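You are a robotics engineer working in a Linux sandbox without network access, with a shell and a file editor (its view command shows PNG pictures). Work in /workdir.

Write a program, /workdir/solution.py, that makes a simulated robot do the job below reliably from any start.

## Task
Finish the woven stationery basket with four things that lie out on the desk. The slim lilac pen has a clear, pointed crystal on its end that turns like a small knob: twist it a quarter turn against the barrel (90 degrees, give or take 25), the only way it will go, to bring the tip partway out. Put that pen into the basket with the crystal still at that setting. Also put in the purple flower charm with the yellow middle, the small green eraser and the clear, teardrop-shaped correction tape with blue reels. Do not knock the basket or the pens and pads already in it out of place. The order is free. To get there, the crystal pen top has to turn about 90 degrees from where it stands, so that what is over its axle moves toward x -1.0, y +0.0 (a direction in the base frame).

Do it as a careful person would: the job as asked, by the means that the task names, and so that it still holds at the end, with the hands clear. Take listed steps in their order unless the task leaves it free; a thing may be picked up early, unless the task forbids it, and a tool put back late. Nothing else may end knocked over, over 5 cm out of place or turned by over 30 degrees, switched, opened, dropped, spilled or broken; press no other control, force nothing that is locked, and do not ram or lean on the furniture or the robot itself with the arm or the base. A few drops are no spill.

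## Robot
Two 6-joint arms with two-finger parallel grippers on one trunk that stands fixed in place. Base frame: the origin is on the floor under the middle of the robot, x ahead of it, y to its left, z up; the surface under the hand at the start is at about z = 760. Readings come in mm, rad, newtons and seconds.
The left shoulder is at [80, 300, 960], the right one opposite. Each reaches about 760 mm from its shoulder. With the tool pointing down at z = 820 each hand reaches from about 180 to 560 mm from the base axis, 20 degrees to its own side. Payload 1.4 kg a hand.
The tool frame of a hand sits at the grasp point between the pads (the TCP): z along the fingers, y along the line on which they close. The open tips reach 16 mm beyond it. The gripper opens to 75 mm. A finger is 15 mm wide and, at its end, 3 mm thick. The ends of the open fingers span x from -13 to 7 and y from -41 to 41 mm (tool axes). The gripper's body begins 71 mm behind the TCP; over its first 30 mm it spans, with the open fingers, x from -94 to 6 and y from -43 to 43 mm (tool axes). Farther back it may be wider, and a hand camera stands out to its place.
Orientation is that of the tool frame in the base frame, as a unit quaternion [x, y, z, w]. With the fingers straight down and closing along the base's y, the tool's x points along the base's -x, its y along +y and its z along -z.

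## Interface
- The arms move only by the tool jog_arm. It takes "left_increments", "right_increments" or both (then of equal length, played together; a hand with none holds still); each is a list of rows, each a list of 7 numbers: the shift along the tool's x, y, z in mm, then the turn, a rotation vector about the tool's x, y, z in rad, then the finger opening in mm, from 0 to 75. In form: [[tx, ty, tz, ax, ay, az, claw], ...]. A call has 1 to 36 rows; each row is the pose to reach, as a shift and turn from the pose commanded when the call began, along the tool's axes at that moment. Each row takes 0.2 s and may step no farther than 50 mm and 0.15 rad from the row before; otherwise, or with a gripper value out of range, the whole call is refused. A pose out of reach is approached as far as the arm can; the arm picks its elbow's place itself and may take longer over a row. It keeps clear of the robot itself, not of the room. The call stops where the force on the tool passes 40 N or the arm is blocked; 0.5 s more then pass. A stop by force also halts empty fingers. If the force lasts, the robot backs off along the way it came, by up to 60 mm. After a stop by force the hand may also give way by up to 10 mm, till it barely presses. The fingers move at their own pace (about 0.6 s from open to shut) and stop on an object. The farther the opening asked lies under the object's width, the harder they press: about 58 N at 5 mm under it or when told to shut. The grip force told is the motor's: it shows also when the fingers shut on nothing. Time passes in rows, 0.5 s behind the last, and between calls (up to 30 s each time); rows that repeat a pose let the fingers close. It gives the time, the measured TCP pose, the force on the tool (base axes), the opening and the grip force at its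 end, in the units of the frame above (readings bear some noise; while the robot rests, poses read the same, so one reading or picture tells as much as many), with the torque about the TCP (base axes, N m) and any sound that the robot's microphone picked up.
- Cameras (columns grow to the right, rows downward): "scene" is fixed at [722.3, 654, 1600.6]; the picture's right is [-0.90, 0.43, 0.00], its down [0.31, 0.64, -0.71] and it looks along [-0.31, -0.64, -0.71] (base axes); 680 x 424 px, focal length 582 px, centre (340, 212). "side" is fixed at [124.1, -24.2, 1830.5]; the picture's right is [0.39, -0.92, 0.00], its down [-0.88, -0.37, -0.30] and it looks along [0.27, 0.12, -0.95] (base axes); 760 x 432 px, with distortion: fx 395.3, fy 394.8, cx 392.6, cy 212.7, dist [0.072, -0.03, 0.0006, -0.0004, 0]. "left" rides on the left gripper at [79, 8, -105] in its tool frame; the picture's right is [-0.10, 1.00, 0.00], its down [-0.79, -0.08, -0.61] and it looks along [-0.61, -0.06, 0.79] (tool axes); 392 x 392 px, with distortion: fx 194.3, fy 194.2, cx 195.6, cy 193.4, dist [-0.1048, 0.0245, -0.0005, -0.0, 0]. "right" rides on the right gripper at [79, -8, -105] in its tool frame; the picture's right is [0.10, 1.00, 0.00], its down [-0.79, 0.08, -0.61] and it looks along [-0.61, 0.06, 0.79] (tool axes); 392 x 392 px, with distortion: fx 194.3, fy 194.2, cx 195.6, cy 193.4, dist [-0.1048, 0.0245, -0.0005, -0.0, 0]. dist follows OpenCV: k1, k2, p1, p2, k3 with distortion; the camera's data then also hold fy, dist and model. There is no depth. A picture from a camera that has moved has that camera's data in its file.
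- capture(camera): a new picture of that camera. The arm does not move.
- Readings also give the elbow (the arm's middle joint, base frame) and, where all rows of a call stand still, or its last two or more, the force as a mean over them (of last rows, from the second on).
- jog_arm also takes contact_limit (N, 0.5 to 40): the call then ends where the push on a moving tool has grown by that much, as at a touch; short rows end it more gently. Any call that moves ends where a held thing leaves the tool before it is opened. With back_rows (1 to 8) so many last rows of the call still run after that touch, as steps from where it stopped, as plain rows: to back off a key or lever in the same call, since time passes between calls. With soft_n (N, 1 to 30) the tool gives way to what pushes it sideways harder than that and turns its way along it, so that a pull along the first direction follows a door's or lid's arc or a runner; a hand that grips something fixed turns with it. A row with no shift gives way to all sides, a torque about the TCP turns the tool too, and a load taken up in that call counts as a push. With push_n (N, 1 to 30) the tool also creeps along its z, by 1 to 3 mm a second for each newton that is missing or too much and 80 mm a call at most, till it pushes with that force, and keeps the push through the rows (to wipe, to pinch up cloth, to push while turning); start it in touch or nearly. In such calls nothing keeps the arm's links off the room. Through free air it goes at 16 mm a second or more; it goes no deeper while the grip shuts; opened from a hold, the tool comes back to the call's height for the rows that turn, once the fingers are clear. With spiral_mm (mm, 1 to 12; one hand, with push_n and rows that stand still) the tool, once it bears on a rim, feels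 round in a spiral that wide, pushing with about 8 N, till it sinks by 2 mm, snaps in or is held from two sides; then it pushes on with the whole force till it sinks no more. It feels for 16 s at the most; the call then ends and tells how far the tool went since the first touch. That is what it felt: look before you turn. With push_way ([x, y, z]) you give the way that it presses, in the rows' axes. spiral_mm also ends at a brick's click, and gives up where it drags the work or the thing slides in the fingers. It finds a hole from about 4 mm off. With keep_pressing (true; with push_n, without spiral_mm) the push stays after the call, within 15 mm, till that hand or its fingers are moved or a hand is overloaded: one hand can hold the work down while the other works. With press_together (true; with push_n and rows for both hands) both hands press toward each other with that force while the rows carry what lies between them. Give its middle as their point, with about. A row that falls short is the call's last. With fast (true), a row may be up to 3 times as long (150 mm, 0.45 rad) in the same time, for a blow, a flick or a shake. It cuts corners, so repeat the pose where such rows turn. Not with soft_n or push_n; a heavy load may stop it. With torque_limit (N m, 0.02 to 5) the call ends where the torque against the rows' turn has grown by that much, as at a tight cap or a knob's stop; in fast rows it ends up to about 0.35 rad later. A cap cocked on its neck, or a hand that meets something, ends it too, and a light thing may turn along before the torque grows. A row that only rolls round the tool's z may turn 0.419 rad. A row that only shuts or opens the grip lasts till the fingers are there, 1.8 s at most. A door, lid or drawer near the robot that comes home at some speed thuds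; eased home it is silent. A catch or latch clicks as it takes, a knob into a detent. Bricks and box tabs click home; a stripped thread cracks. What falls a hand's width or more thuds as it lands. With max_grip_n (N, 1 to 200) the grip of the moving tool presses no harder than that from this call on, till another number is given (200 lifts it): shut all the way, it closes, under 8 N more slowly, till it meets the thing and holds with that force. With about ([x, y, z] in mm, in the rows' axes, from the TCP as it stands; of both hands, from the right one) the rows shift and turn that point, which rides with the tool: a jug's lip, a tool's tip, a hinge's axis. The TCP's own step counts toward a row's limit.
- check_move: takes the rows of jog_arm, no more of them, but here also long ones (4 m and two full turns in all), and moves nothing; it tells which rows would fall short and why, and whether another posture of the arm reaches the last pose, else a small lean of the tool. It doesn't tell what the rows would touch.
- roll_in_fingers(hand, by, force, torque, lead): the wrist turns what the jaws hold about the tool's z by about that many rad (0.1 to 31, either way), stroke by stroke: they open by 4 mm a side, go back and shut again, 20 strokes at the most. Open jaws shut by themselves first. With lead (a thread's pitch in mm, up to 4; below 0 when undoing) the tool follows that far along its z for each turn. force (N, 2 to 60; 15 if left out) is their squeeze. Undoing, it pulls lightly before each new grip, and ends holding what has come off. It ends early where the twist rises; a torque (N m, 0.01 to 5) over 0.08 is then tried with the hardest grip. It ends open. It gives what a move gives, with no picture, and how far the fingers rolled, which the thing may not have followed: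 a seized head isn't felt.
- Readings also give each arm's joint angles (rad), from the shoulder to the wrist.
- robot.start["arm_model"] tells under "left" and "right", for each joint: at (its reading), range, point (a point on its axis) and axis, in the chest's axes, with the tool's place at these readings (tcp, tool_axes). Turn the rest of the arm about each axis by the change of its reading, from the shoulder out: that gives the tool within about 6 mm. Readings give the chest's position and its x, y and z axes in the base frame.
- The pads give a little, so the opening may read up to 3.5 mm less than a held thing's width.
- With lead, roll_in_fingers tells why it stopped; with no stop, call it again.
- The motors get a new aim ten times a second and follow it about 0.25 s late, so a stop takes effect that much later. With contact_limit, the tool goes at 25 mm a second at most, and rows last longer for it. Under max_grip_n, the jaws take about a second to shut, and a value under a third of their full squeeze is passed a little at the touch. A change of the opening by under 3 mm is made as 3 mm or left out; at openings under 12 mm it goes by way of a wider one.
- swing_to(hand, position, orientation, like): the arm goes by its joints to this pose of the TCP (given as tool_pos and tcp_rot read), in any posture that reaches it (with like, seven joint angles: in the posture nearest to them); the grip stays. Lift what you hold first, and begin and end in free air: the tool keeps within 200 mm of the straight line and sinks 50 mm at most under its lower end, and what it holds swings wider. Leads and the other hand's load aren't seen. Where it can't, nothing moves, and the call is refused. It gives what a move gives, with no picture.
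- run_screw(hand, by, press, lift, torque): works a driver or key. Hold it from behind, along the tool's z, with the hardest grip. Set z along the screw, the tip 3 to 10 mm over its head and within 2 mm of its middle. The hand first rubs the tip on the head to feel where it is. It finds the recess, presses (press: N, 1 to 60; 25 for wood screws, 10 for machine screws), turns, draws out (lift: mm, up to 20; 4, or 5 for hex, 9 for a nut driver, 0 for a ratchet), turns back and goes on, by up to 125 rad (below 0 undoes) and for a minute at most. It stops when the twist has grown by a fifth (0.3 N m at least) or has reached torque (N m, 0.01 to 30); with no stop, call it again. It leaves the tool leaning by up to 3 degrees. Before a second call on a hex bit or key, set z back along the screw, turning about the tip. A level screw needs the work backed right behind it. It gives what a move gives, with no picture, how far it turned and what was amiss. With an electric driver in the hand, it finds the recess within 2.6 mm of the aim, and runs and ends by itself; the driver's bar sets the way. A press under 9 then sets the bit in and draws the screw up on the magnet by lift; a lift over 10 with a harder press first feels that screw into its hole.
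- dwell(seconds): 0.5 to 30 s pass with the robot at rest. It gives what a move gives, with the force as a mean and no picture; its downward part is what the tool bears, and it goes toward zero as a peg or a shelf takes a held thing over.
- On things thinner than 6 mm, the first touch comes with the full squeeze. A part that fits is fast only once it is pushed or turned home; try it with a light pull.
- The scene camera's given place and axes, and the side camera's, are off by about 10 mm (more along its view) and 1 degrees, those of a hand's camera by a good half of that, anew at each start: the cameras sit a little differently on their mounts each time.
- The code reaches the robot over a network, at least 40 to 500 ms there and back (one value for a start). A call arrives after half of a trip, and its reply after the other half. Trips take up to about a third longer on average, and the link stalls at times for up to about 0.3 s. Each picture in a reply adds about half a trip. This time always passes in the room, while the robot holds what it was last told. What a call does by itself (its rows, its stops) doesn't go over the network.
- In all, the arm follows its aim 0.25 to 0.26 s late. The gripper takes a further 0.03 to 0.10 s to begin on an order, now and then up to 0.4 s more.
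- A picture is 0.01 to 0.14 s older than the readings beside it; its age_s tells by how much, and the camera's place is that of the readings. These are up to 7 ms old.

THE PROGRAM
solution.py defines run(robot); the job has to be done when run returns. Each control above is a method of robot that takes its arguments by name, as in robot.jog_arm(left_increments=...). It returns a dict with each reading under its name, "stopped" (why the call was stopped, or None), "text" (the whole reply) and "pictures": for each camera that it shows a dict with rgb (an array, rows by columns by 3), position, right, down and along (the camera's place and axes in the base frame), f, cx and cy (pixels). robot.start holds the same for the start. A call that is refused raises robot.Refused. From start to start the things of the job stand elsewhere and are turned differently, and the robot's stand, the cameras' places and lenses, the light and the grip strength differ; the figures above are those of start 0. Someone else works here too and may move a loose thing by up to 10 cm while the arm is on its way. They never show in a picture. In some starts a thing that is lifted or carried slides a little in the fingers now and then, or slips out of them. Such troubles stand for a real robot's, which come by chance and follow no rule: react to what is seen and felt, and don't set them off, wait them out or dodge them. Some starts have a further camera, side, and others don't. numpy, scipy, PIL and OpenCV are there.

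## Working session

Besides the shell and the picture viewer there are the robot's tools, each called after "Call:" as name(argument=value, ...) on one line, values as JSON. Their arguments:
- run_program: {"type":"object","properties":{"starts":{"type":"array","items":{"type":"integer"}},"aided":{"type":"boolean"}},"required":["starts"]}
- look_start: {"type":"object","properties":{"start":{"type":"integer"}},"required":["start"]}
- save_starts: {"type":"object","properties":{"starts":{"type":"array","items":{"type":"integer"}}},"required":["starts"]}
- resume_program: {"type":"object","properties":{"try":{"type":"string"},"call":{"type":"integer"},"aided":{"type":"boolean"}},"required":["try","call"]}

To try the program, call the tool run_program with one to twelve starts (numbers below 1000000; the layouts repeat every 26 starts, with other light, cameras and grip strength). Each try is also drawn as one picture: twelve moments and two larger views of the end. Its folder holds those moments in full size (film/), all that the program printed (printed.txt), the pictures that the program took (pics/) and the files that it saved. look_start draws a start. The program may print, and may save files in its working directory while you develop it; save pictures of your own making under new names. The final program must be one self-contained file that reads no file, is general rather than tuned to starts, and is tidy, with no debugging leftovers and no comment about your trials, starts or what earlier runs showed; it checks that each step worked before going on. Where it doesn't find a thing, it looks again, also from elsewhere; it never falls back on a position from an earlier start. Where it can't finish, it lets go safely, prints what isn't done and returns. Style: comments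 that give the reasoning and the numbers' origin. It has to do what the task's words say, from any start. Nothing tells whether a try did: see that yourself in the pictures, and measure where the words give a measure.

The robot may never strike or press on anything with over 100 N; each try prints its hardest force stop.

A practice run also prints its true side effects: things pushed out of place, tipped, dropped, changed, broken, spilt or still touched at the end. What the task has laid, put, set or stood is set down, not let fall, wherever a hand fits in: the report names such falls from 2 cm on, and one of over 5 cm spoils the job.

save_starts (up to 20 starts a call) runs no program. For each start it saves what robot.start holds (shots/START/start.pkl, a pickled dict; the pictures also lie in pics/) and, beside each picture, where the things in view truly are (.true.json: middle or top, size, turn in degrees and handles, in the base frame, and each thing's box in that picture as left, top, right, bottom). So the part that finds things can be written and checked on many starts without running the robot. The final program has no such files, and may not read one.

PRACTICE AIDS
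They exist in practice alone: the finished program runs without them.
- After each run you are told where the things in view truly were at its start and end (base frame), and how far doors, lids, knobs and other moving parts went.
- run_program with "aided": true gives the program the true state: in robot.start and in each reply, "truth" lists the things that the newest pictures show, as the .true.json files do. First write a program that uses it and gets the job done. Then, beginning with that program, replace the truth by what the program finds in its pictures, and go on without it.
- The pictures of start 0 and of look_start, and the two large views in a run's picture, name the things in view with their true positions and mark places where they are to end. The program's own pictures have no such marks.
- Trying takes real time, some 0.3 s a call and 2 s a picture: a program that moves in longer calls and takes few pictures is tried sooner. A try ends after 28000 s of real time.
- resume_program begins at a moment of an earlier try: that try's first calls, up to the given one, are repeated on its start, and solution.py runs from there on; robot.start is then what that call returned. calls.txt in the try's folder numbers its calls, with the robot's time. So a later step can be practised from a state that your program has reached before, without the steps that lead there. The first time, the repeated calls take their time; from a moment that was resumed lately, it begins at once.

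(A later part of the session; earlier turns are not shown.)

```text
truly, at the start (base frame, mm): lilac crystal pen middle [380.0, -23.0, 764.0], turned 0.0 degrees; crystal pen top middle [381.0, -111.0, 766.0], turned to 0.0 degrees (shut 0.0, open 180.0); woven basket middle [733.0, 45.0, 809.0], turned -90.0 degrees; flower charm middle [409.0, 186.0, 766.0], turned 10.0 degrees; marbled eraser middle [492.0, 443.0, 765.0], turned -28.0 degrees; correction tape middle [435.0, -384.0, 766.0], turned 161.0 degrees; correction tape supply reel middle [441.0, -368.0, 765.0], turned to -0.0 degrees (shut 0.0, open 360.0); correction tape takeup reel middle [434.0, -386.0, 765.0], turned to 0.0 degrees (shut 0.0, open 360.0); floral pocket mirror middle [591.0, 205.0, 765.0], turned -130.0 degrees; order pad middle [635.0, 390.0, 764.0], turned -86.0 degrees; grey floral bag clip lever middle [620.0, 118.0, 781.0], turned to -0.0 degrees (shut 0.0, open 20.0); grey floral bag clip middle [622.0, 120.0, 775.0], turned -55.0 degrees; lemon print bag clip lever middle [627.0, 82.0, 781.0], turned to -0.0 degrees (shut 0.0, open 20.0); cream note card middle [590.0, 540.0, 761.0], turned -90.0 degrees; lemon print bag clip middle [630.0, 83.0, 775.0], turned -69.0 degrees; pink flower magnet middle [688.0, 148.0, 783.0], turned -90.0 degrees
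truly, at the end (base frame, mm): lilac crystal pen middle [680.0, -1.0, 786.0], turned -9.0 degrees; crystal pen top middle [694.0, 85.0, 786.0], turned to 86.6 degrees (shut 0.0, open 180.0); woven basket middle [733.0, 45.0, 809.0], turned -90.0 degrees; flower charm middle [741.0, 1.0, 782.0], turned 26.0 degrees; marbled eraser middle [705.0, 39.0, 791.0], turned -15.0 degrees; correction tape middle [732.0, 47.0, 787.0], turned -150.0 degrees; cream note card middle [590.0, 540.0, 761.0], turned -90.0 degrees; order pad middle [635.0, 390.0, 764.0], turned -86.0 degrees; floral pocket mirror middle [591.0, 205.0, 765.0], turned -130.0 degrees; blue card offcut middle [660.0, -570.0, 760.0], turned -28.0 degrees; green note card middle [690.0, 540.0, 761.0], turned -90.0 degrees; paper flower middle [640.0, 635.0, 760.0], turned -80.0 degrees; grey floral bag clip lever middle [619.0, 118.0, 781.0], turned to -0.0 degrees (shut 0.0, open 20.0); box lid middle [620.0, -710.0, 857.0], turned -90.0 degrees; grey floral bag clip middle [621.0, 120.0, 775.0], turned -55.0 degrees; ink pad lid middle [584.0, 730.0, 775.0], turned to -0.0 degrees (shut 0.0, open 178.0)
truly, parts that move: crystal pen top turns from 0 (shut) to 180 (open) degrees: 0 at the start, 0 to 86.7 on the way, 86.6 at the end; correction tape supply reel turns from 0 (shut) to 360 (open) degrees: -0 at the start, -0.6 to -0 on the way, -0.6 at the end; correction tape takeup reel turns from 0 (shut) to 360 (open) degrees: 0 at the start, 0 to 0 on the way, 0 at the end; grey floral bag clip lever turns from 0 (shut) to 20 (open) degrees: -0 at the start, -0 to -0 on the way, -0 at the end; lemon print bag clip lever turns from 0 (shut) to 20 (open) degrees: -0 at the start, -0 to -0 on the way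, -0 at the end; label maker power key slides from 0 (shut) to 2 (open) mm: -0 at the start, -0 to -0 on the way, -0 at the end; ink pad lid turns from 0 (shut) to 178 (open) degrees: -0 at the start, -0 to -0 on the way, -0 at the end; tie-dye memo pad cover turns from 0 (shut) to 190 (open) degrees: -0 at the start, -0 to -0 on the way, -0 at the end

start 168: the program ran to its end; ended at 521 s after 272 calls; force stops 0; side effects: flower charm was let fall 2 cm into its place; picture: runs/041_start168/film.png
truly, at the start (base frame, mm): lilac crystal pen middle [380.0, -73.0, 764.0], turned 0.0 degrees; crystal pen top middle [381.0, -161.0, 766.0], turned to 0.0 degrees (shut 0.0, open 180.0); woven basket middle [733.0, -5.0, 809.0], turned -90.0 degrees; flower charm middle [309.0, 228.0, 766.0], turned -172.0 degrees; marbled eraser middle [484.0, 208.0, 765.0], turned -7.0 degrees; correction tape middle [468.0, -169.0, 766.0], turned -26.0 degrees; correction tape supply reel middle [460.0, -184.0, 765.0], turned to -0.0 degrees (shut 0.0, open 360.0); correction tape takeup reel middle [469.0, -167.0, 765.0], turned to -0.0 degrees (shut 0.0, open 360.0); order pad middle [635.0, 340.0, 764.0], turned -86.0 degrees; floral pocket mirror middle [591.0, 155.0, 765.0], turned -130.0 degrees; cream note card middle [590.0, 490.0, 761.0], turned -90.0 degrees; long marker cap middle [621.0, -68.0, 775.0], turned 83.0 degrees; grey floral bag clip lever middle [620.0, 68.0, 781.0], turned to -0.0 degrees (shut 0.0, open 20.0); grey floral bag clip middle [622.0, 70.0, 775.0], turned -55.0 degrees; green note card middle [690.0, 490.0, 761.0], turned -90.0 degrees; pink flower magnet middle [688.0, 98.0, 783.0], turned -90.0 degrees
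truly, at the end (base frame, mm): lilac crystal pen middle [657.0, -12.0, 786.0], turned -149.0 degrees; crystal pen top middle [706.0, -84.0, 784.0], turned to 89.9 degrees (shut 0.0, open 180.0); woven basket middle [733.0, -5.0, 809.0], turned -90.0 degrees; flower charm middle [708.0, -42.0, 782.0], turned -117.0 degrees; marbled eraser middle [701.0, -20.0, 793.0], turned 149.0 degrees; correction tape middle [759.0, -44.0, 783.0], turned 40.0 degrees; cream note card middle [590.0, 490.0, 761.0], turned -90.0 degrees; order pad middle [635.0, 340.0, 764.0], turned -86.0 degrees; floral pocket mirror middle [591.0, 155.0, 765.0], turned -130.0 degrees; paper flower middle [640.0, 585.0, 760.0], turned -80.0 degrees; green note card middle [690.0, 490.0, 761.0], turned -90.0 degrees; ink pad lid middle [584.0, 680.0, 775.0], turned to -0.0 degrees (shut 0.0, open 178.0); ink pad middle [584.0, 680.0, 767.0], turned -90.0 degrees; blue card offcut middle [660.0, -620.0, 760.0], turned -28.0 degrees
truly, parts that move: crystal pen top turns from 0 (shut) to 180 (open) degrees: 0 at the start, 0 to 89.9 on the way, 89.9 at the end; correction tape supply reel turns from 0 (shut) to 360 (open) degrees: -0 at the start, -0 to -0 on the way, 0 at the end; correction tape takeup reel turns from 0 (shut) to 360 (open) degrees: -0 at the start, -0 to -0 on the way, -0 at the end; grey floral bag clip lever turns from 0 (shut) to 20 (open) degrees: -0 at the start, -0 to -0 on the way, -0 at the end; ink pad lid turns from 0 (shut) to 178 (open) degrees: -0 at the start, -0 to -0 on the way, -0 at the end; lemon print bag clip lever turns from 0 (shut) to 20 (open) degrees: -0 at the start, -0 to -0 on the way, -0 at the end; tomato gift tag turns from -40 (shut) to 40 (open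) degrees: -0 at the start, -0 to -0 on the way, -0 at the end; tie-dye memo pad cover turns from 0 (shut) to 190 (open) degrees: -0 at the start, -0 to -0 on the way, -0 at the end

start 169: the program ran to its end; ended at 581 s after 316 calls; force stops 0; side effects: none; picture: runs/041_start169/film.png
truly, at the start (base frame, mm): lilac crystal pen middle [280.0, -123.0, 764.0], turned 0.0 degrees; crystal pen top middle [281.0, -211.0, 766.0], turned to 0.0 degrees (shut 0.0, open 180.0); woven basket middle [633.0, -55.0, 809.0], turned -90.0 degrees; flower charm middle [395.0, 95.0, 766.0], turned 104.0 degrees; marbled eraser middle [386.0, 221.0, 765.0], turned 83.0 degrees; correction tape middle [247.0, -274.0, 766.0], turned -96.0 degrees; order pad middle [535.0, 290.0, 764.0], turned -86.0 degrees; correction tape takeup reel middle [249.0, -274.0, 765.0], turned to -0.0 degrees (shut 0.0, open 360.0); cream note card middle [490.0, 440.0, 761.0], turned -90.0 degrees; correction tape supply reel middle [230.0, -272.0, 765.0], turned to -0.0 degrees (shut 0.0, open 360.0); long marker cap middle [521.0, -118.0, 775.0], turned 83.0 degrees; floral pocket mirror middle [491.0, 105.0, 765.0], turned -130.0 degrees; green note card middle [590.0, 440.0, 761.0], turned -90.0 degrees; white pencil middle [575.0, -113.0, 774.0], turned 83.0 degrees; empty tape core middle [650.0, -350.0, 767.0], turned -90.0 degrees; black twin marker middle [586.0, -126.0, 775.0], turned 83.0 degrees
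truly, at the end (base frame, mm): lilac crystal pen middle [594.0, -65.0, 786.0], turned -97.0 degrees; crystal pen top middle [606.0, -152.0, 784.0], turned to 90.5 degrees (shut 0.0, open 180.0); woven basket middle [633.0, -55.0, 809.0], turned -90.0 degrees; flower charm middle [626.0, -29.0, 776.0], turned -112.0 degrees; marbled eraser middle [612.0, -45.0, 786.0], turned 168.0 degrees; correction tape middle [620.0, -93.0, 787.0], turned 11.0 degrees; order pad middle [535.0, 290.0, 764.0], turned -86.0 degrees; ink pad lid middle [484.0, 630.0, 775.0], turned to -0.0 degrees (shut 0.0, open 178.0); ink pad middle [484.0, 630.0, 767.0], turned -90.0 degrees; empty tape core middle [650.0, -350.0, 767.0], turned -90.0 degrees; long marker cap middle [521.0, -118.0, 775.0], turned 83.0 degrees; floral pocket mirror middle [491.0, 105.0, 765.0], turned -130.0 degrees; label maker power key middle [687.0, -492.0, 801.0], slid to -0.0 (shut 0.0, open 2.0); blue card offcut middle [560.0, -670.0, 760.0], turned -28.0 degrees; red ribbon spool middle [698.0, 397.0, 793.0], turned -90.0 degrees; pink card offcut middle [610.0, 615.0, 760.0], turned -82.0 degrees
truly, parts that move: crystal pen top turns from 0 (shut) to 180 (open) degrees: 0 at the start, 0 to 90.5 on the way, 90.5 at the end; correction tape takeup reel turns from 0 (shut) to 360 (open) degrees: -0 at the start, -0 to -0 on the way, 0 at the end; correction tape supply reel turns from 0 (shut) to 360 (open) degrees: -0 at the start, -0 to -0 on the way, 0 at the end; ink pad lid turns from 0 (shut) to 178 (open) degrees: -0 at the start, -0 to -0 on the way, -0 at the end; blue pocket notebook cover turns from 0 (shut) to 175 (open) degrees: -0 at the start, -0 to -0 on the way, -0 at the end; grey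 floral bag clip lever turns from 0 (shut) to 20 (open) degrees: -0 at the start, -0 to -0 on the way, -0 at the end; lemon print bag clip lever turns from 0 (shut) to 20 (open) degrees: -0 at the start, -0 to -0 on the way, -0 at the end; label maker power key slides from 0 (shut) to 2 (open) mm: -0 at the start, -0 to -0 on the way, -0 at the end
Trouble: stopped in row 5 (right hand): the held thing left the tool; the commanded pose is now the measured one.

start 170: the program ran to its end; ended at 447 s after 241 calls; force stops 0; side effects: none; picture: runs/041_start170/film.png
truly, at the start (base frame, mm): lilac crystal pen middle [330.0, -73.0, 764.0], turned 0.0 degrees; crystal pen top middle [331.0, -161.0, 766.0], turned to 0.0 degrees (shut 0.0, open 180.0); woven basket middle [683.0, -5.0, 809.0], turned -90.0 degrees; flower charm middle [431.0, 167.0, 766.0], turned -95.0 degrees; marbled eraser middle [389.0, 295.0, 765.0], turned -87.0 degrees; correction tape middle [406.0, -169.0, 766.0], turned -79.0 degrees; correction tape supply reel middle [389.0, -173.0, 765.0], turned to -0.0 degrees (shut 0.0, open 360.0); correction tape takeup reel middle [408.0, -169.0, 765.0], turned to -0.0 degrees (shut 0.0, open 360.0); order pad middle [585.0, 340.0, 764.0], turned -86.0 degrees; floral pocket mirror middle [541.0, 155.0, 765.0], turned -130.0 degrees; cream note card middle [540.0, 490.0, 761.0], turned -90.0 degrees; grey floral bag clip lever middle [570.0, 68.0, 781.0], turned to -0.0 degrees (shut 0.0, open 20.0); long marker cap middle [571.0, -68.0, 775.0], turned 83.0 degrees; grey floral bag clip middle [572.0, 70.0, 775.0], turned -55.0 degrees; empty tape core middle [700.0, -300.0, 767.0], turned -90.0 degrees; pink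 flower magnet middle [638.0, 98.0, 783.0], turned -90.0 degrees
truly, at the end (base frame, mm): lilac crystal pen middle [664.0, -108.0, 784.0], turned -6.0 degrees; crystal pen top middle [670.0, -20.0, 787.0], turned to 95.0 degrees (shut 0.0, open 180.0); woven basket middle [683.0, -5.0, 809.0], turned -90.0 degrees; flower charm middle [638.0, -49.0, 778.0], turned -96.0 degrees; marbled eraser middle [644.0, -18.0, 788.0], turned -23.0 degrees; correction tape middle [693.0, 12.0, 781.0], turned -159.0 degrees; cream note card middle [540.0, 490.0, 761.0], turned -90.0 degrees; order pad middle [585.0, 340.0, 764.0], turned -86.0 degrees; floral pocket mirror middle [541.0, 155.0, 765.0], turned -130.0 degrees; paper flower middle [590.0, 585.0, 760.0], turned -80.0 degrees; green note card middle [640.0, 490.0, 761.0], turned -90.0 degrees; blue card offcut middle [610.0, -620.0, 760.0], turned -28.0 degrees; empty tape core middle [700.0, -300.0, 767.0], turned -90.0 degrees; long marker cap middle [570.0, -85.0, 775.0], turned 90.0 degrees; label maker power key middle [737.0, -442.0, 801.0], slid to -0.0 (shut 0.0, open 2.0); grey floral bag clip lever middle [569.0, 68.0, 781.0], turned to -0.0 degrees (shut 0.0, open 20.0)
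truly, parts that move: crystal pen top turns from 0 (shut) to 180 (open) degrees: 0 at the start, 0 to 95 on the way, 95 at the end; correction tape supply reel turns from 0 (shut) to 360 (open) degrees: -0 at the start, -0 to -0 on the way, 0 at the end; correction tape takeup reel turns from 0 (shut) to 360 (open) degrees: -0 at the start, -0 to -0 on the way, 0 at the end; grey floral bag clip lever turns from 0 (shut) to 20 (open) degrees: -0 at the start, -0 to -0 on the way, -0 at the end; ink pad lid turns from 0 (shut) to 178 (open) degrees: -0 at the start, -0 to -0 on the way, -0 at the end; lemon print bag clip lever turns from 0 (shut) to 20 (open) degrees: -0 at the start, -0 to -0 on the way, -0 at the end; label maker power key slides from 0 (shut) to 2 (open) mm: -0 at the start, -0 to -0 on the way, -0 at the end; biscuit clip lever turns from 0 (shut) to 16 (open) degrees: -0 at the start, -0 to -0 on the way, -0 at the end

start 171: the program ran to its end; ended at 535 s after 270 calls; force stops 0; side effects: none; picture: runs/041_start171/film.png
truly, at the start (base frame, mm): lilac crystal pen middle [330.0, -73.0, 764.0], turned 0.0 degrees; crystal pen top middle [331.0, -161.0, 766.0], turned to 0.0 degrees (shut 0.0, open 180.0); woven basket middle [683.0, -5.0, 809.0], turned -90.0 degrees; flower charm middle [413.0, 207.0, 766.0], turned -103.0 degrees; marbled eraser middle [272.0, 175.0, 765.0], turned 77.0 degrees; correction tape middle [307.0, -290.0, 766.0], turned -144.0 degrees; correction tape takeup reel middle [308.0, -292.0, 765.0], turned to -0.0 degrees (shut 0.0, open 360.0); correction tape supply reel middle [297.0, -277.0, 765.0], turned to -0.0 degrees (shut 0.0, open 360.0); order pad middle [585.0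, 340.0, 764.0], turned -86.0 degrees; floral pocket mirror middle [541.0, 155.0, 765.0], turned -130.0 degrees; cream note card middle [540.0, 490.0, 761.0], turned -90.0 degrees; grey floral bag clip lever middle [570.0, 68.0, 781.0], turned to -0.0 degrees (shut 0.0, open 20.0); long marker cap middle [571.0, -68.0, 775.0], turned 83.0 degrees; grey floral bag clip middle [572.0, 70.0, 775.0], turned -55.0 degrees; empty tape core middle [700.0, -300.0, 767.0], turned -90.0 degrees; pink flower magnet middle [638.0, 98.0, 783.0], turned -90.0 degrees
truly, at the end (base frame, mm): lilac crystal pen middle [674.0, -107.0, 783.0], turned -18.0 degrees; crystal pen top middle [698.0, -23.0, 787.0], turned to 92.0 degrees (shut 0.0, open 180.0); woven basket middle [683.0, -5.0, 809.0], turned -90.0 degrees; flower charm middle [643.0, -40.0, 783.0], turned -45.0 degrees; marbled eraser middle [667.0, 1.0, 781.0], turned -38.0 degrees; correction tape middle [698.0, 16.0, 775.0], turned -152.0 degrees; cream note card middle [540.0, 490.0, 761.0], turned -90.0 degrees; order pad middle [585.0, 340.0, 764.0], turned -86.0 degrees; floral pocket mirror middle [541.0, 155.0, 765.0], turned -130.0 degrees; paper flower middle [590.0, 585.0, 760.0], turned -80.0 degrees; green note card middle [640.0, 490.0, 761.0], turned -90.0 degrees; ink pad lid middle [534.0, 680.0, 775.0], turned to -0.0 degrees (shut 0.0, open 178.0); ink pad middle [534.0, 680.0, 767.0], turned -90.0 degrees; blue card offcut middle [610.0, -620.0, 760.0], turned -28.0 degrees; empty tape core middle [700.0, -300.0, 767.0], turned -90.0 degrees; label maker power key middle [737.0, -442.0, 801.0], slid to -0.0 (shut 0.0, open 2.0)
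truly, parts that move: crystal pen top turns from 0 (shut) to 180 (open) degrees: 0 at the start, 0 to 92 on the way, 92 at the end; correction tape takeup reel turns from 0 (shut) to 360 (open) degrees: -0 at the start, -0 to -0 on the way, 0 at the end; correction tape supply reel turns from 0 (shut) to 360 (open) degrees: -0 at the start, -0 to -0 on the way, 0 at the end; grey floral bag clip lever turns from 0 (shut) to 20 (open) degrees: -0 at the start, -0 to -0 on the way, -0 at the end; ink pad lid turns from 0 (shut) to 178 (open) degrees: -0 at the start, -0 to -0 on the way, -0 at the end; lemon print bag clip lever turns from 0 (shut) to 20 (open) degrees: -0 at the start, -0 to -0 on the way, -0 at the end; biscuit clip lever turns from 0 (shut) to 16 (open) degrees: -0 at the start, -0 to -0 on the way, -0 at the end; rainbow pocket notebook cover turns from 0 (shut) to 175 (open) degrees: -0 at the start, -0 to -0 on the way, -0 at the end

start 172: the program ran to its end; ended at 545 s after 264 calls; force stops 0; side effects: flower charm was let fall 2 cm into its place; picture: runs/041_start172/film.png
truly, at the start (base frame, mm): lilac crystal pen middle [380.0, -73.0, 764.0], turned 0.0 degrees; crystal pen top middle [381.0, -161.0, 766.0], turned to 0.0 degrees (shut 0.0, open 180.0); woven basket middle [733.0, -5.0, 809.0], turned -90.0 degrees; flower charm middle [426.0, 71.0, 766.0], turned 110.0 degrees; marbled eraser middle [329.0, 275.0, 765.0], turned -114.0 degrees; correction tape middle [431.0, -158.0, 766.0], turned 31.0 degrees; correction tape supply reel middle [439.0, -172.0, 765.0], turned to 0.0 degrees (shut 0.0, open 360.0); correction tape takeup reel middle [430.0, -156.0, 765.0], turned to 0.0 degrees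 (shut 0.0, open 360.0); floral pocket mirror middle [591.0, 155.0, 765.0], turned -130.0 degrees; order pad middle [635.0, 340.0, 764.0], turned -86.0 degrees; cream note card middle [590.0, 490.0, 761.0], turned -90.0 degrees; long marker cap middle [621.0, -68.0, 775.0], turned 83.0 degrees; grey floral bag clip lever middle [620.0, 68.0, 781.0], turned to -0.0 degrees (shut 0.0, open 20.0); grey floral bag clip middle [622.0, 70.0, 775.0], turned -55.0 degrees; lemon print bag clip lever middle [627.0, 32.0, 781.0], turned to -0.0 degrees (shut 0.0, open 20.0); pink flower magnet middle [688.0, 98.0, 783.0], turned -90.0 degrees
truly, at the end (base frame, mm): lilac crystal pen middle [748.0, -93.0, 784.0], turned 160.0 degrees; crystal pen top middle [776.0, -10.0, 790.0], turned to 89.8 degrees (shut 0.0, open 180.0); woven basket middle [733.0, -5.0, 809.0], turned -90.0 degrees; flower charm middle [734.0, -49.0, 782.0], turned 170.0 degrees; marbled eraser middle [720.0, -13.0, 787.0], turned -36.0 degrees; correction tape middle [745.0, 10.0, 775.0], turned -130.0 degrees; cream note card middle [590.0, 490.0, 761.0], turned -90.0 degrees; order pad middle [635.0, 340.0, 764.0], turned -86.0 degrees; floral pocket mirror middle [591.0, 155.0, 765.0], turned -130.0 degrees; paper flower middle [640.0, 585.0, 760.0], turned -80.0 degrees; green note card middle [690.0, 490.0, 761.0], turned -90.0 degrees; ink pad lid middle [584.0, 680.0, 775.0], turned to -0.0 degrees (shut 0.0, open 178.0); ink pad middle [584.0, 680.0, 767.0], turned -90.0 degrees; blue card offcut middle [660.0, -620.0, 760.0], turned -28.0 degrees
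truly, parts that move: crystal pen top turns from 0 (shut) to 180 (open) degrees: 0 at the start, 0 to 89.8 on the way, 89.8 at the end; correction tape supply reel turns from 0 (shut) to 360 (open) degrees: 0 at the start, 0 to 0 on the way, 0 at the end; correction tape takeup reel turns from 0 (shut) to 360 (open) degrees: 0 at the start, 0 to 0 on the way, 0 at the end; grey floral bag clip lever turns from 0 (shut) to 20 (open) degrees: -0 at the start, -0 to -0 on the way, -0 at the end; lemon print bag clip lever turns from 0 (shut) to 20 (open) degrees: -0 at the start, -0 to -0 on the way, -0 at the end; ink pad lid turns from 0 (shut) to 178 (open) degrees: -0 at the start, -0 to -0 on the way, -0 at the end; tie-dye memo pad cover turns from 0 (shut) to 190 (open) degrees: -0 at the start, -0 to -0 on the way, -0 at the end; tomato gift tag turns from -40 (shut) to 40 (open) degrees: -0 at the start, -0 to -0 on the way, -0 at the end

start 173: the program ran to its end; ended at 485 s after 267 calls; force stops 0; side effects: none; picture: runs/041_start173/film.png
truly, at the start (base frame, mm): lilac crystal pen middle [380.0, -123.0, 764.0], turned 0.0 degrees; crystal pen top middle [381.0, -211.0, 766.0], turned to 0.0 degrees (shut 0.0, open 180.0); woven basket middle [733.0, -55.0, 809.0], turned -90.0 degrees; flower charm middle [355.0, 181.0, 766.0], turned -50.0 degrees; marbled eraser middle [502.0, 289.0, 765.0], turned -82.0 degrees; correction tape middle [531.0, -329.0, 766.0], turned 94.0 degrees; correction tape takeup reel middle [529.0, -329.0, 765.0], turned to -0.0 degrees (shut 0.0, open 360.0); correction tape supply reel middle [548.0, -328.0, 765.0], turned to -0.0 degrees (shut 0.0, open 360.0); order pad middle [635.0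, 290.0, 764.0], turned -86.0 degrees; cream note card middle [590.0, 440.0, 761.0], turned -90.0 degrees; floral pocket mirror middle [591.0, 105.0, 765.0], turned -130.0 degrees; long marker cap middle [621.0, -118.0, 775.0], turned 83.0 degrees; green note card middle [690.0, 440.0, 761.0], turned -90.0 degrees; white pencil middle [675.0, -113.0, 774.0], turned 83.0 degrees; paper flower middle [640.0, 535.0, 760.0], turned -80.0 degrees; black twin marker middle [686.0, -126.0, 775.0], turned 83.0 degrees
truly, at the end (base frame, mm): lilac crystal pen middle [666.0, -92.0, 786.0], turned 31.0 degrees; crystal pen top middle [712.0, -166.0, 784.0], turned to 93.9 degrees (shut 0.0, open 180.0); woven basket middle [733.0, -55.0, 809.0], turned -90.0 degrees; flower charm middle [772.0, -2.0, 781.0], turned 170.0 degrees; marbled eraser middle [719.0, -47.0, 780.0], turned -29.0 degrees; correction tape middle [773.0, -80.0, 780.0], turned 0.0 degrees; cream note card middle [590.0, 440.0, 761.0], turned -90.0 degrees; order pad middle [635.0, 290.0, 764.0], turned -86.0 degrees; paper flower middle [640.0, 535.0, 760.0], turned -80.0 degrees; ink pad lid middle [584.0, 630.0, 775.0], turned to -0.0 degrees (shut 0.0, open 178.0); ink pad middle [584.0, 630.0, 767.0], turned -90.0 degrees; green note card middle [690.0, 440.0, 761.0], turned -90.0 degrees; floral pocket mirror middle [591.0, 105.0, 765.0], turned -130.0 degrees; long marker cap middle [621.0, -118.0, 775.0], turned 83.0 degrees; top left drawer cabinet drawer middle [438.0, 550.0, 537.0], slid to 0.0 (shut 0.0, open 315.0); empty tape core middle [750.0, -350.0, 767.0], turned -90.0 degrees
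truly, parts that move: crystal pen top turns from 0 (shut) to 180 (open) degrees: 0 at the start, 0 to 93.9 on the way, 93.9 at the end; correction tape takeup reel turns from 0 (shut) to 360 (open) degrees: -0 at the start, -0 to -0 on the way, 0 at the end; correction tape supply reel turns from 0 (shut) to 360 (open) degrees: -0 at the start, -0 to -0 on the way, -0 at the end; ink pad lid turns from 0 (shut) to 178 (open) degrees: -0 at the start, -0 to -0 on the way, -0 at the end; grey floral bag clip lever turns from 0 (shut) to 20 (open) degrees: -0 at the start, -0 to -0 on the way, -0 at the end; lemon print bag clip lever turns from 0 (shut) to 20 (open) degrees: -0 at the start, -0 to -0 on the way, -0 at the end; top left drawer cabinet drawer slides from 0 (shut) to 315 (open) mm: 0 at the start, 0 to 0 on the way, 0 at the end; rainbow pocket notebook cover turns from 0 (shut) to 175 (open) degrees: -0 at the start, -0 to -0 on the way, -0 at the end

start 174: the program ran to its end; ended at 579 s after 306 calls; force stops 0; side effects: none; picture: runs/041_start174/film.png
truly, at the start (base frame, mm): lilac crystal pen middle [330.0, -23.0, 764.0], turned 0.0 degrees; crystal pen top middle [331.0, -111.0, 766.0], turned to 0.0 degrees (shut 0.0, open 180.0); woven basket middle [683.0, 45.0, 809.0], turned -90.0 degrees; flower charm middle [321.0, 352.0, 766.0], turned -52.0 degrees; marbled eraser middle [263.0, 235.0, 765.0], turned -118.0 degrees; correction tape middle [265.0, -267.0, 766.0], turned 66.0 degrees; correction tape supply reel middle [281.0, -274.0, 765.0], turned to -0.0 degrees (shut 0.0, open 360.0); floral pocket mirror middle [541.0, 205.0, 765.0], turned -130.0 degrees; order pad middle [585.0, 390.0, 764.0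], turned -86.0 degrees; grey floral bag clip lever middle [570.0, 118.0, 781.0], turned to -0.0 degrees (shut 0.0, open 20.0); grey floral bag clip middle [572.0, 120.0, 775.0], turned -55.0 degrees; lemon print bag clip lever middle [577.0, 82.0, 781.0], turned to -0.0 degrees (shut 0.0, open 20.0); pink flower magnet middle [638.0, 148.0, 783.0], turned -90.0 degrees; lemon print bag clip middle [580.0, 83.0, 775.0], turned -69.0 degrees; cream note card middle [540.0, 540.0, 761.0], turned -90.0 degrees; yellow flower magnet middle [636.0, 124.0, 783.0], turned -90.0 degrees
truly, at the end (base frame, mm): lilac crystal pen middle [635.0, -33.0, 784.0], turned 142.0 degrees; crystal pen top middle [685.0, 39.0, 792.0], turned to 89.1 degrees (shut 0.0, open 180.0); woven basket middle [683.0, 45.0, 809.0], turned -90.0 degrees; flower charm middle [633.0, 60.0, 781.0], turned 6.0 degrees; marbled eraser middle [682.0, 83.0, 779.0], turned 163.0 degrees; correction tape middle [709.0, 38.0, 780.0], turned 52.0 degrees; order pad middle [585.0, 390.0, 764.0], turned -86.0 degrees; cream note card middle [540.0, 540.0, 761.0], turned -90.0 degrees; floral pocket mirror middle [541.0, 205.0, 765.0], turned -130.0 degrees; blue card offcut middle [610.0, -570.0, 760.0], turned -28.0 degrees; green note card middle [640.0, 540.0, 761.0], turned -90.0 degrees; paper flower middle [590.0, 635.0, 760.0], turned -80.0 degrees; grey floral bag clip lever middle [569.0, 118.0, 781.0], turned to -0.0 degrees (shut 0.0, open 20.0); box lid middle [570.0, -710.0, 857.0], turned -90.0 degrees; grey floral bag clip middle [571.0, 120.0, 775.0], turned -55.0 degrees; gift box middle [570.0, -710.0, 808.0], turned -90.0 degrees
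truly, parts that move: crystal pen top turns from 0 (shut) to 180 (open) degrees: 0 at the start, 0 to 89.1 on the way, 89.1 at the end; correction tape supply reel turns from 0 (shut) to 360 (open) degrees: -0 at the start, -0 to 0.8 on the way, 0.8 at the end; grey floral bag clip lever turns from 0 (shut) to 20 (open) degrees: -0 at the start, -0 to -0 on the way, -0 at the end; lemon print bag clip lever turns from 0 (shut) to 20 (open) degrees: -0 at the start, -0 to -0 on the way, -0 at the end; label maker power key slides from 0 (shut) to 2 (open) mm: -0 at the start, -0 to -0 on the way, -0 at the end; correction tape takeup reel turns from 0 (shut) to 360 (open) degrees: -0 at the start, -0 to 0.1 on the way, 0.1 at the end; biscuit clip lever turns from 0 (shut) to 16 (open) degrees: -0 at the start, -0 to -0 on the way, -0 at the end; ink pad lid turns from 0 (shut) to 178 (open) degrees: -0 at the start, -0 to -0 on the way, -0 at the end

start 175: the program ran to its end; ended at 465 s after 255 calls; force stops 0; side effects: none; picture: runs/041_start175/film.png
truly, at the start (base frame, mm): lilac crystal pen middle [330.0, -73.0, 764.0], turned 0.0 degrees; crystal pen top middle [331.0, -161.0, 766.0], turned to 0.0 degrees (shut 0.0, open 180.0); woven basket middle [683.0, -5.0, 809.0], turned -90.0 degrees; flower charm middle [271.0, 204.0, 766.0], turned 175.0 degrees; marbled eraser middle [314.0, 143.0, 765.0], turned 94.0 degrees; correction tape middle [477.0, -384.0, 766.0], turned 143.0 degrees; correction tape supply reel middle [487.0, -370.0, 765.0], turned to -0.0 degrees (shut 0.0, open 360.0); correction tape takeup reel middle [476.0, -385.0, 765.0], turned to -0.0 degrees (shut 0.0, open 360.0); order pad middle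 [585.0, 340.0, 764.0], turned -86.0 degrees; floral pocket mirror middle [541.0, 155.0, 765.0], turned -130.0 degrees; cream note card middle [540.0, 490.0, 761.0], turned -90.0 degrees; long marker cap middle [571.0, -68.0, 775.0], turned 83.0 degrees; grey floral bag clip lever middle [570.0, 68.0, 781.0], turned to -0.0 degrees (shut 0.0, open 20.0); grey floral bag clip middle [572.0, 70.0, 775.0], turned -55.0 degrees; empty tape core middle [700.0, -300.0, 767.0], turned -90.0 degrees; pink flower magnet middle [638.0, 98.0, 783.0], turned -90.0 degrees
truly, at the end (base frame, mm): lilac crystal pen middle [666.0, -103.0, 784.0], turned 23.0 degrees; crystal pen top middle [673.0, -17.0, 799.0], turned to 93.9 degrees (shut 0.0, open 180.0); woven basket middle [683.0, -5.0, 809.0], turned -90.0 degrees; flower charm middle [658.0, -14.0, 787.0], turned -146.0 degrees; marbled eraser middle [686.0, 1.0, 785.0], turned -28.0 degrees; correction tape middle [637.0, -54.0, 788.0], turned -146.0 degrees; cream note card middle [540.0, 490.0, 761.0], turned -90.0 degrees; order pad middle [585.0, 340.0, 764.0], turned -86.0 degrees; paper flower middle [590.0, 585.0, 760.0], turned -80.0 degrees; green note card middle [640.0, 490.0, 761.0], turned -90.0 degrees; floral pocket mirror middle [541.0, 155.0, 765.0], turned -130.0 degrees; ink pad lid middle [534.0, 680.0, 775.0], turned to -0.0 degrees (shut 0.0, open 178.0); ink pad middle [534.0, 680.0, 767.0], turned -90.0 degrees; blue card offcut middle [610.0, -620.0, 760.0], turned -28.0 degrees; empty tape core middle [700.0, -300.0, 767.0], turned -90.0 degrees; label maker power key middle [737.0, -442.0, 801.0], slid to -0.0 (shut 0.0, open 2.0)
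truly, parts that move: crystal pen top turns from 0 (shut) to 180 (open) degrees: 0 at the start, 0 to 93.9 on the way, 93.9 at the end; correction tape supply reel turns from 0 (shut) to 360 (open) degrees: -0 at the start, -0 to -0 on the way, -0 at the end; correction tape takeup reel turns from 0 (shut) to 360 (open) degrees: -0 at the start, -0 to -0 on the way, -0 at the end; grey floral bag clip lever turns from 0 (shut) to 20 (open) degrees: -0 at the start, -0 to -0 on the way, -0 at the end; ink pad lid turns from 0 (shut) to 178 (open) degrees: -0 at the start, -0 to -0 on the way, -0 at the end; lemon print bag clip lever turns from 0 (shut) to 20 (open) degrees: -0 at the start, -0 to -0 on the way, -0 at the end; biscuit clip lever turns from 0 (shut) to 16 (open) degrees: -0 at the start, -0 to -0 on the way, -0 at the end; label maker power key slides from 0 (shut) to 2 (open) mm: -0 at the start, -0 to -0 on the way, -0 at the end
```

```bash
cd /workdir; cmp solution.py runs/041_start175/solution.py && cmp solution.py runs/040_start152/solution.py && echo "tested file"; grep -nE "DEV|truth|open\(|imread|imwrite|pickle|json|TODO" solution.py; grep -n "print(" solution.py; cat runs/04[01]_start*/printed.txt
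```

```text
tested file
944:                print(f"Trouble: {trouble}.")
969:        print("Nothing is done: the basket was not found.")
982:        print(f"Not done: the {name} is not in the basket.")
984:        print("Not done: the crystal is not at a quarter turn.")
Trouble: stopped in row 8 (right hand): the held thing left the tool; the commanded pose is now the measured one.
Trouble: stopped in row 5 (right hand): the held thing left the tool; the commanded pose is now the measured one.
```

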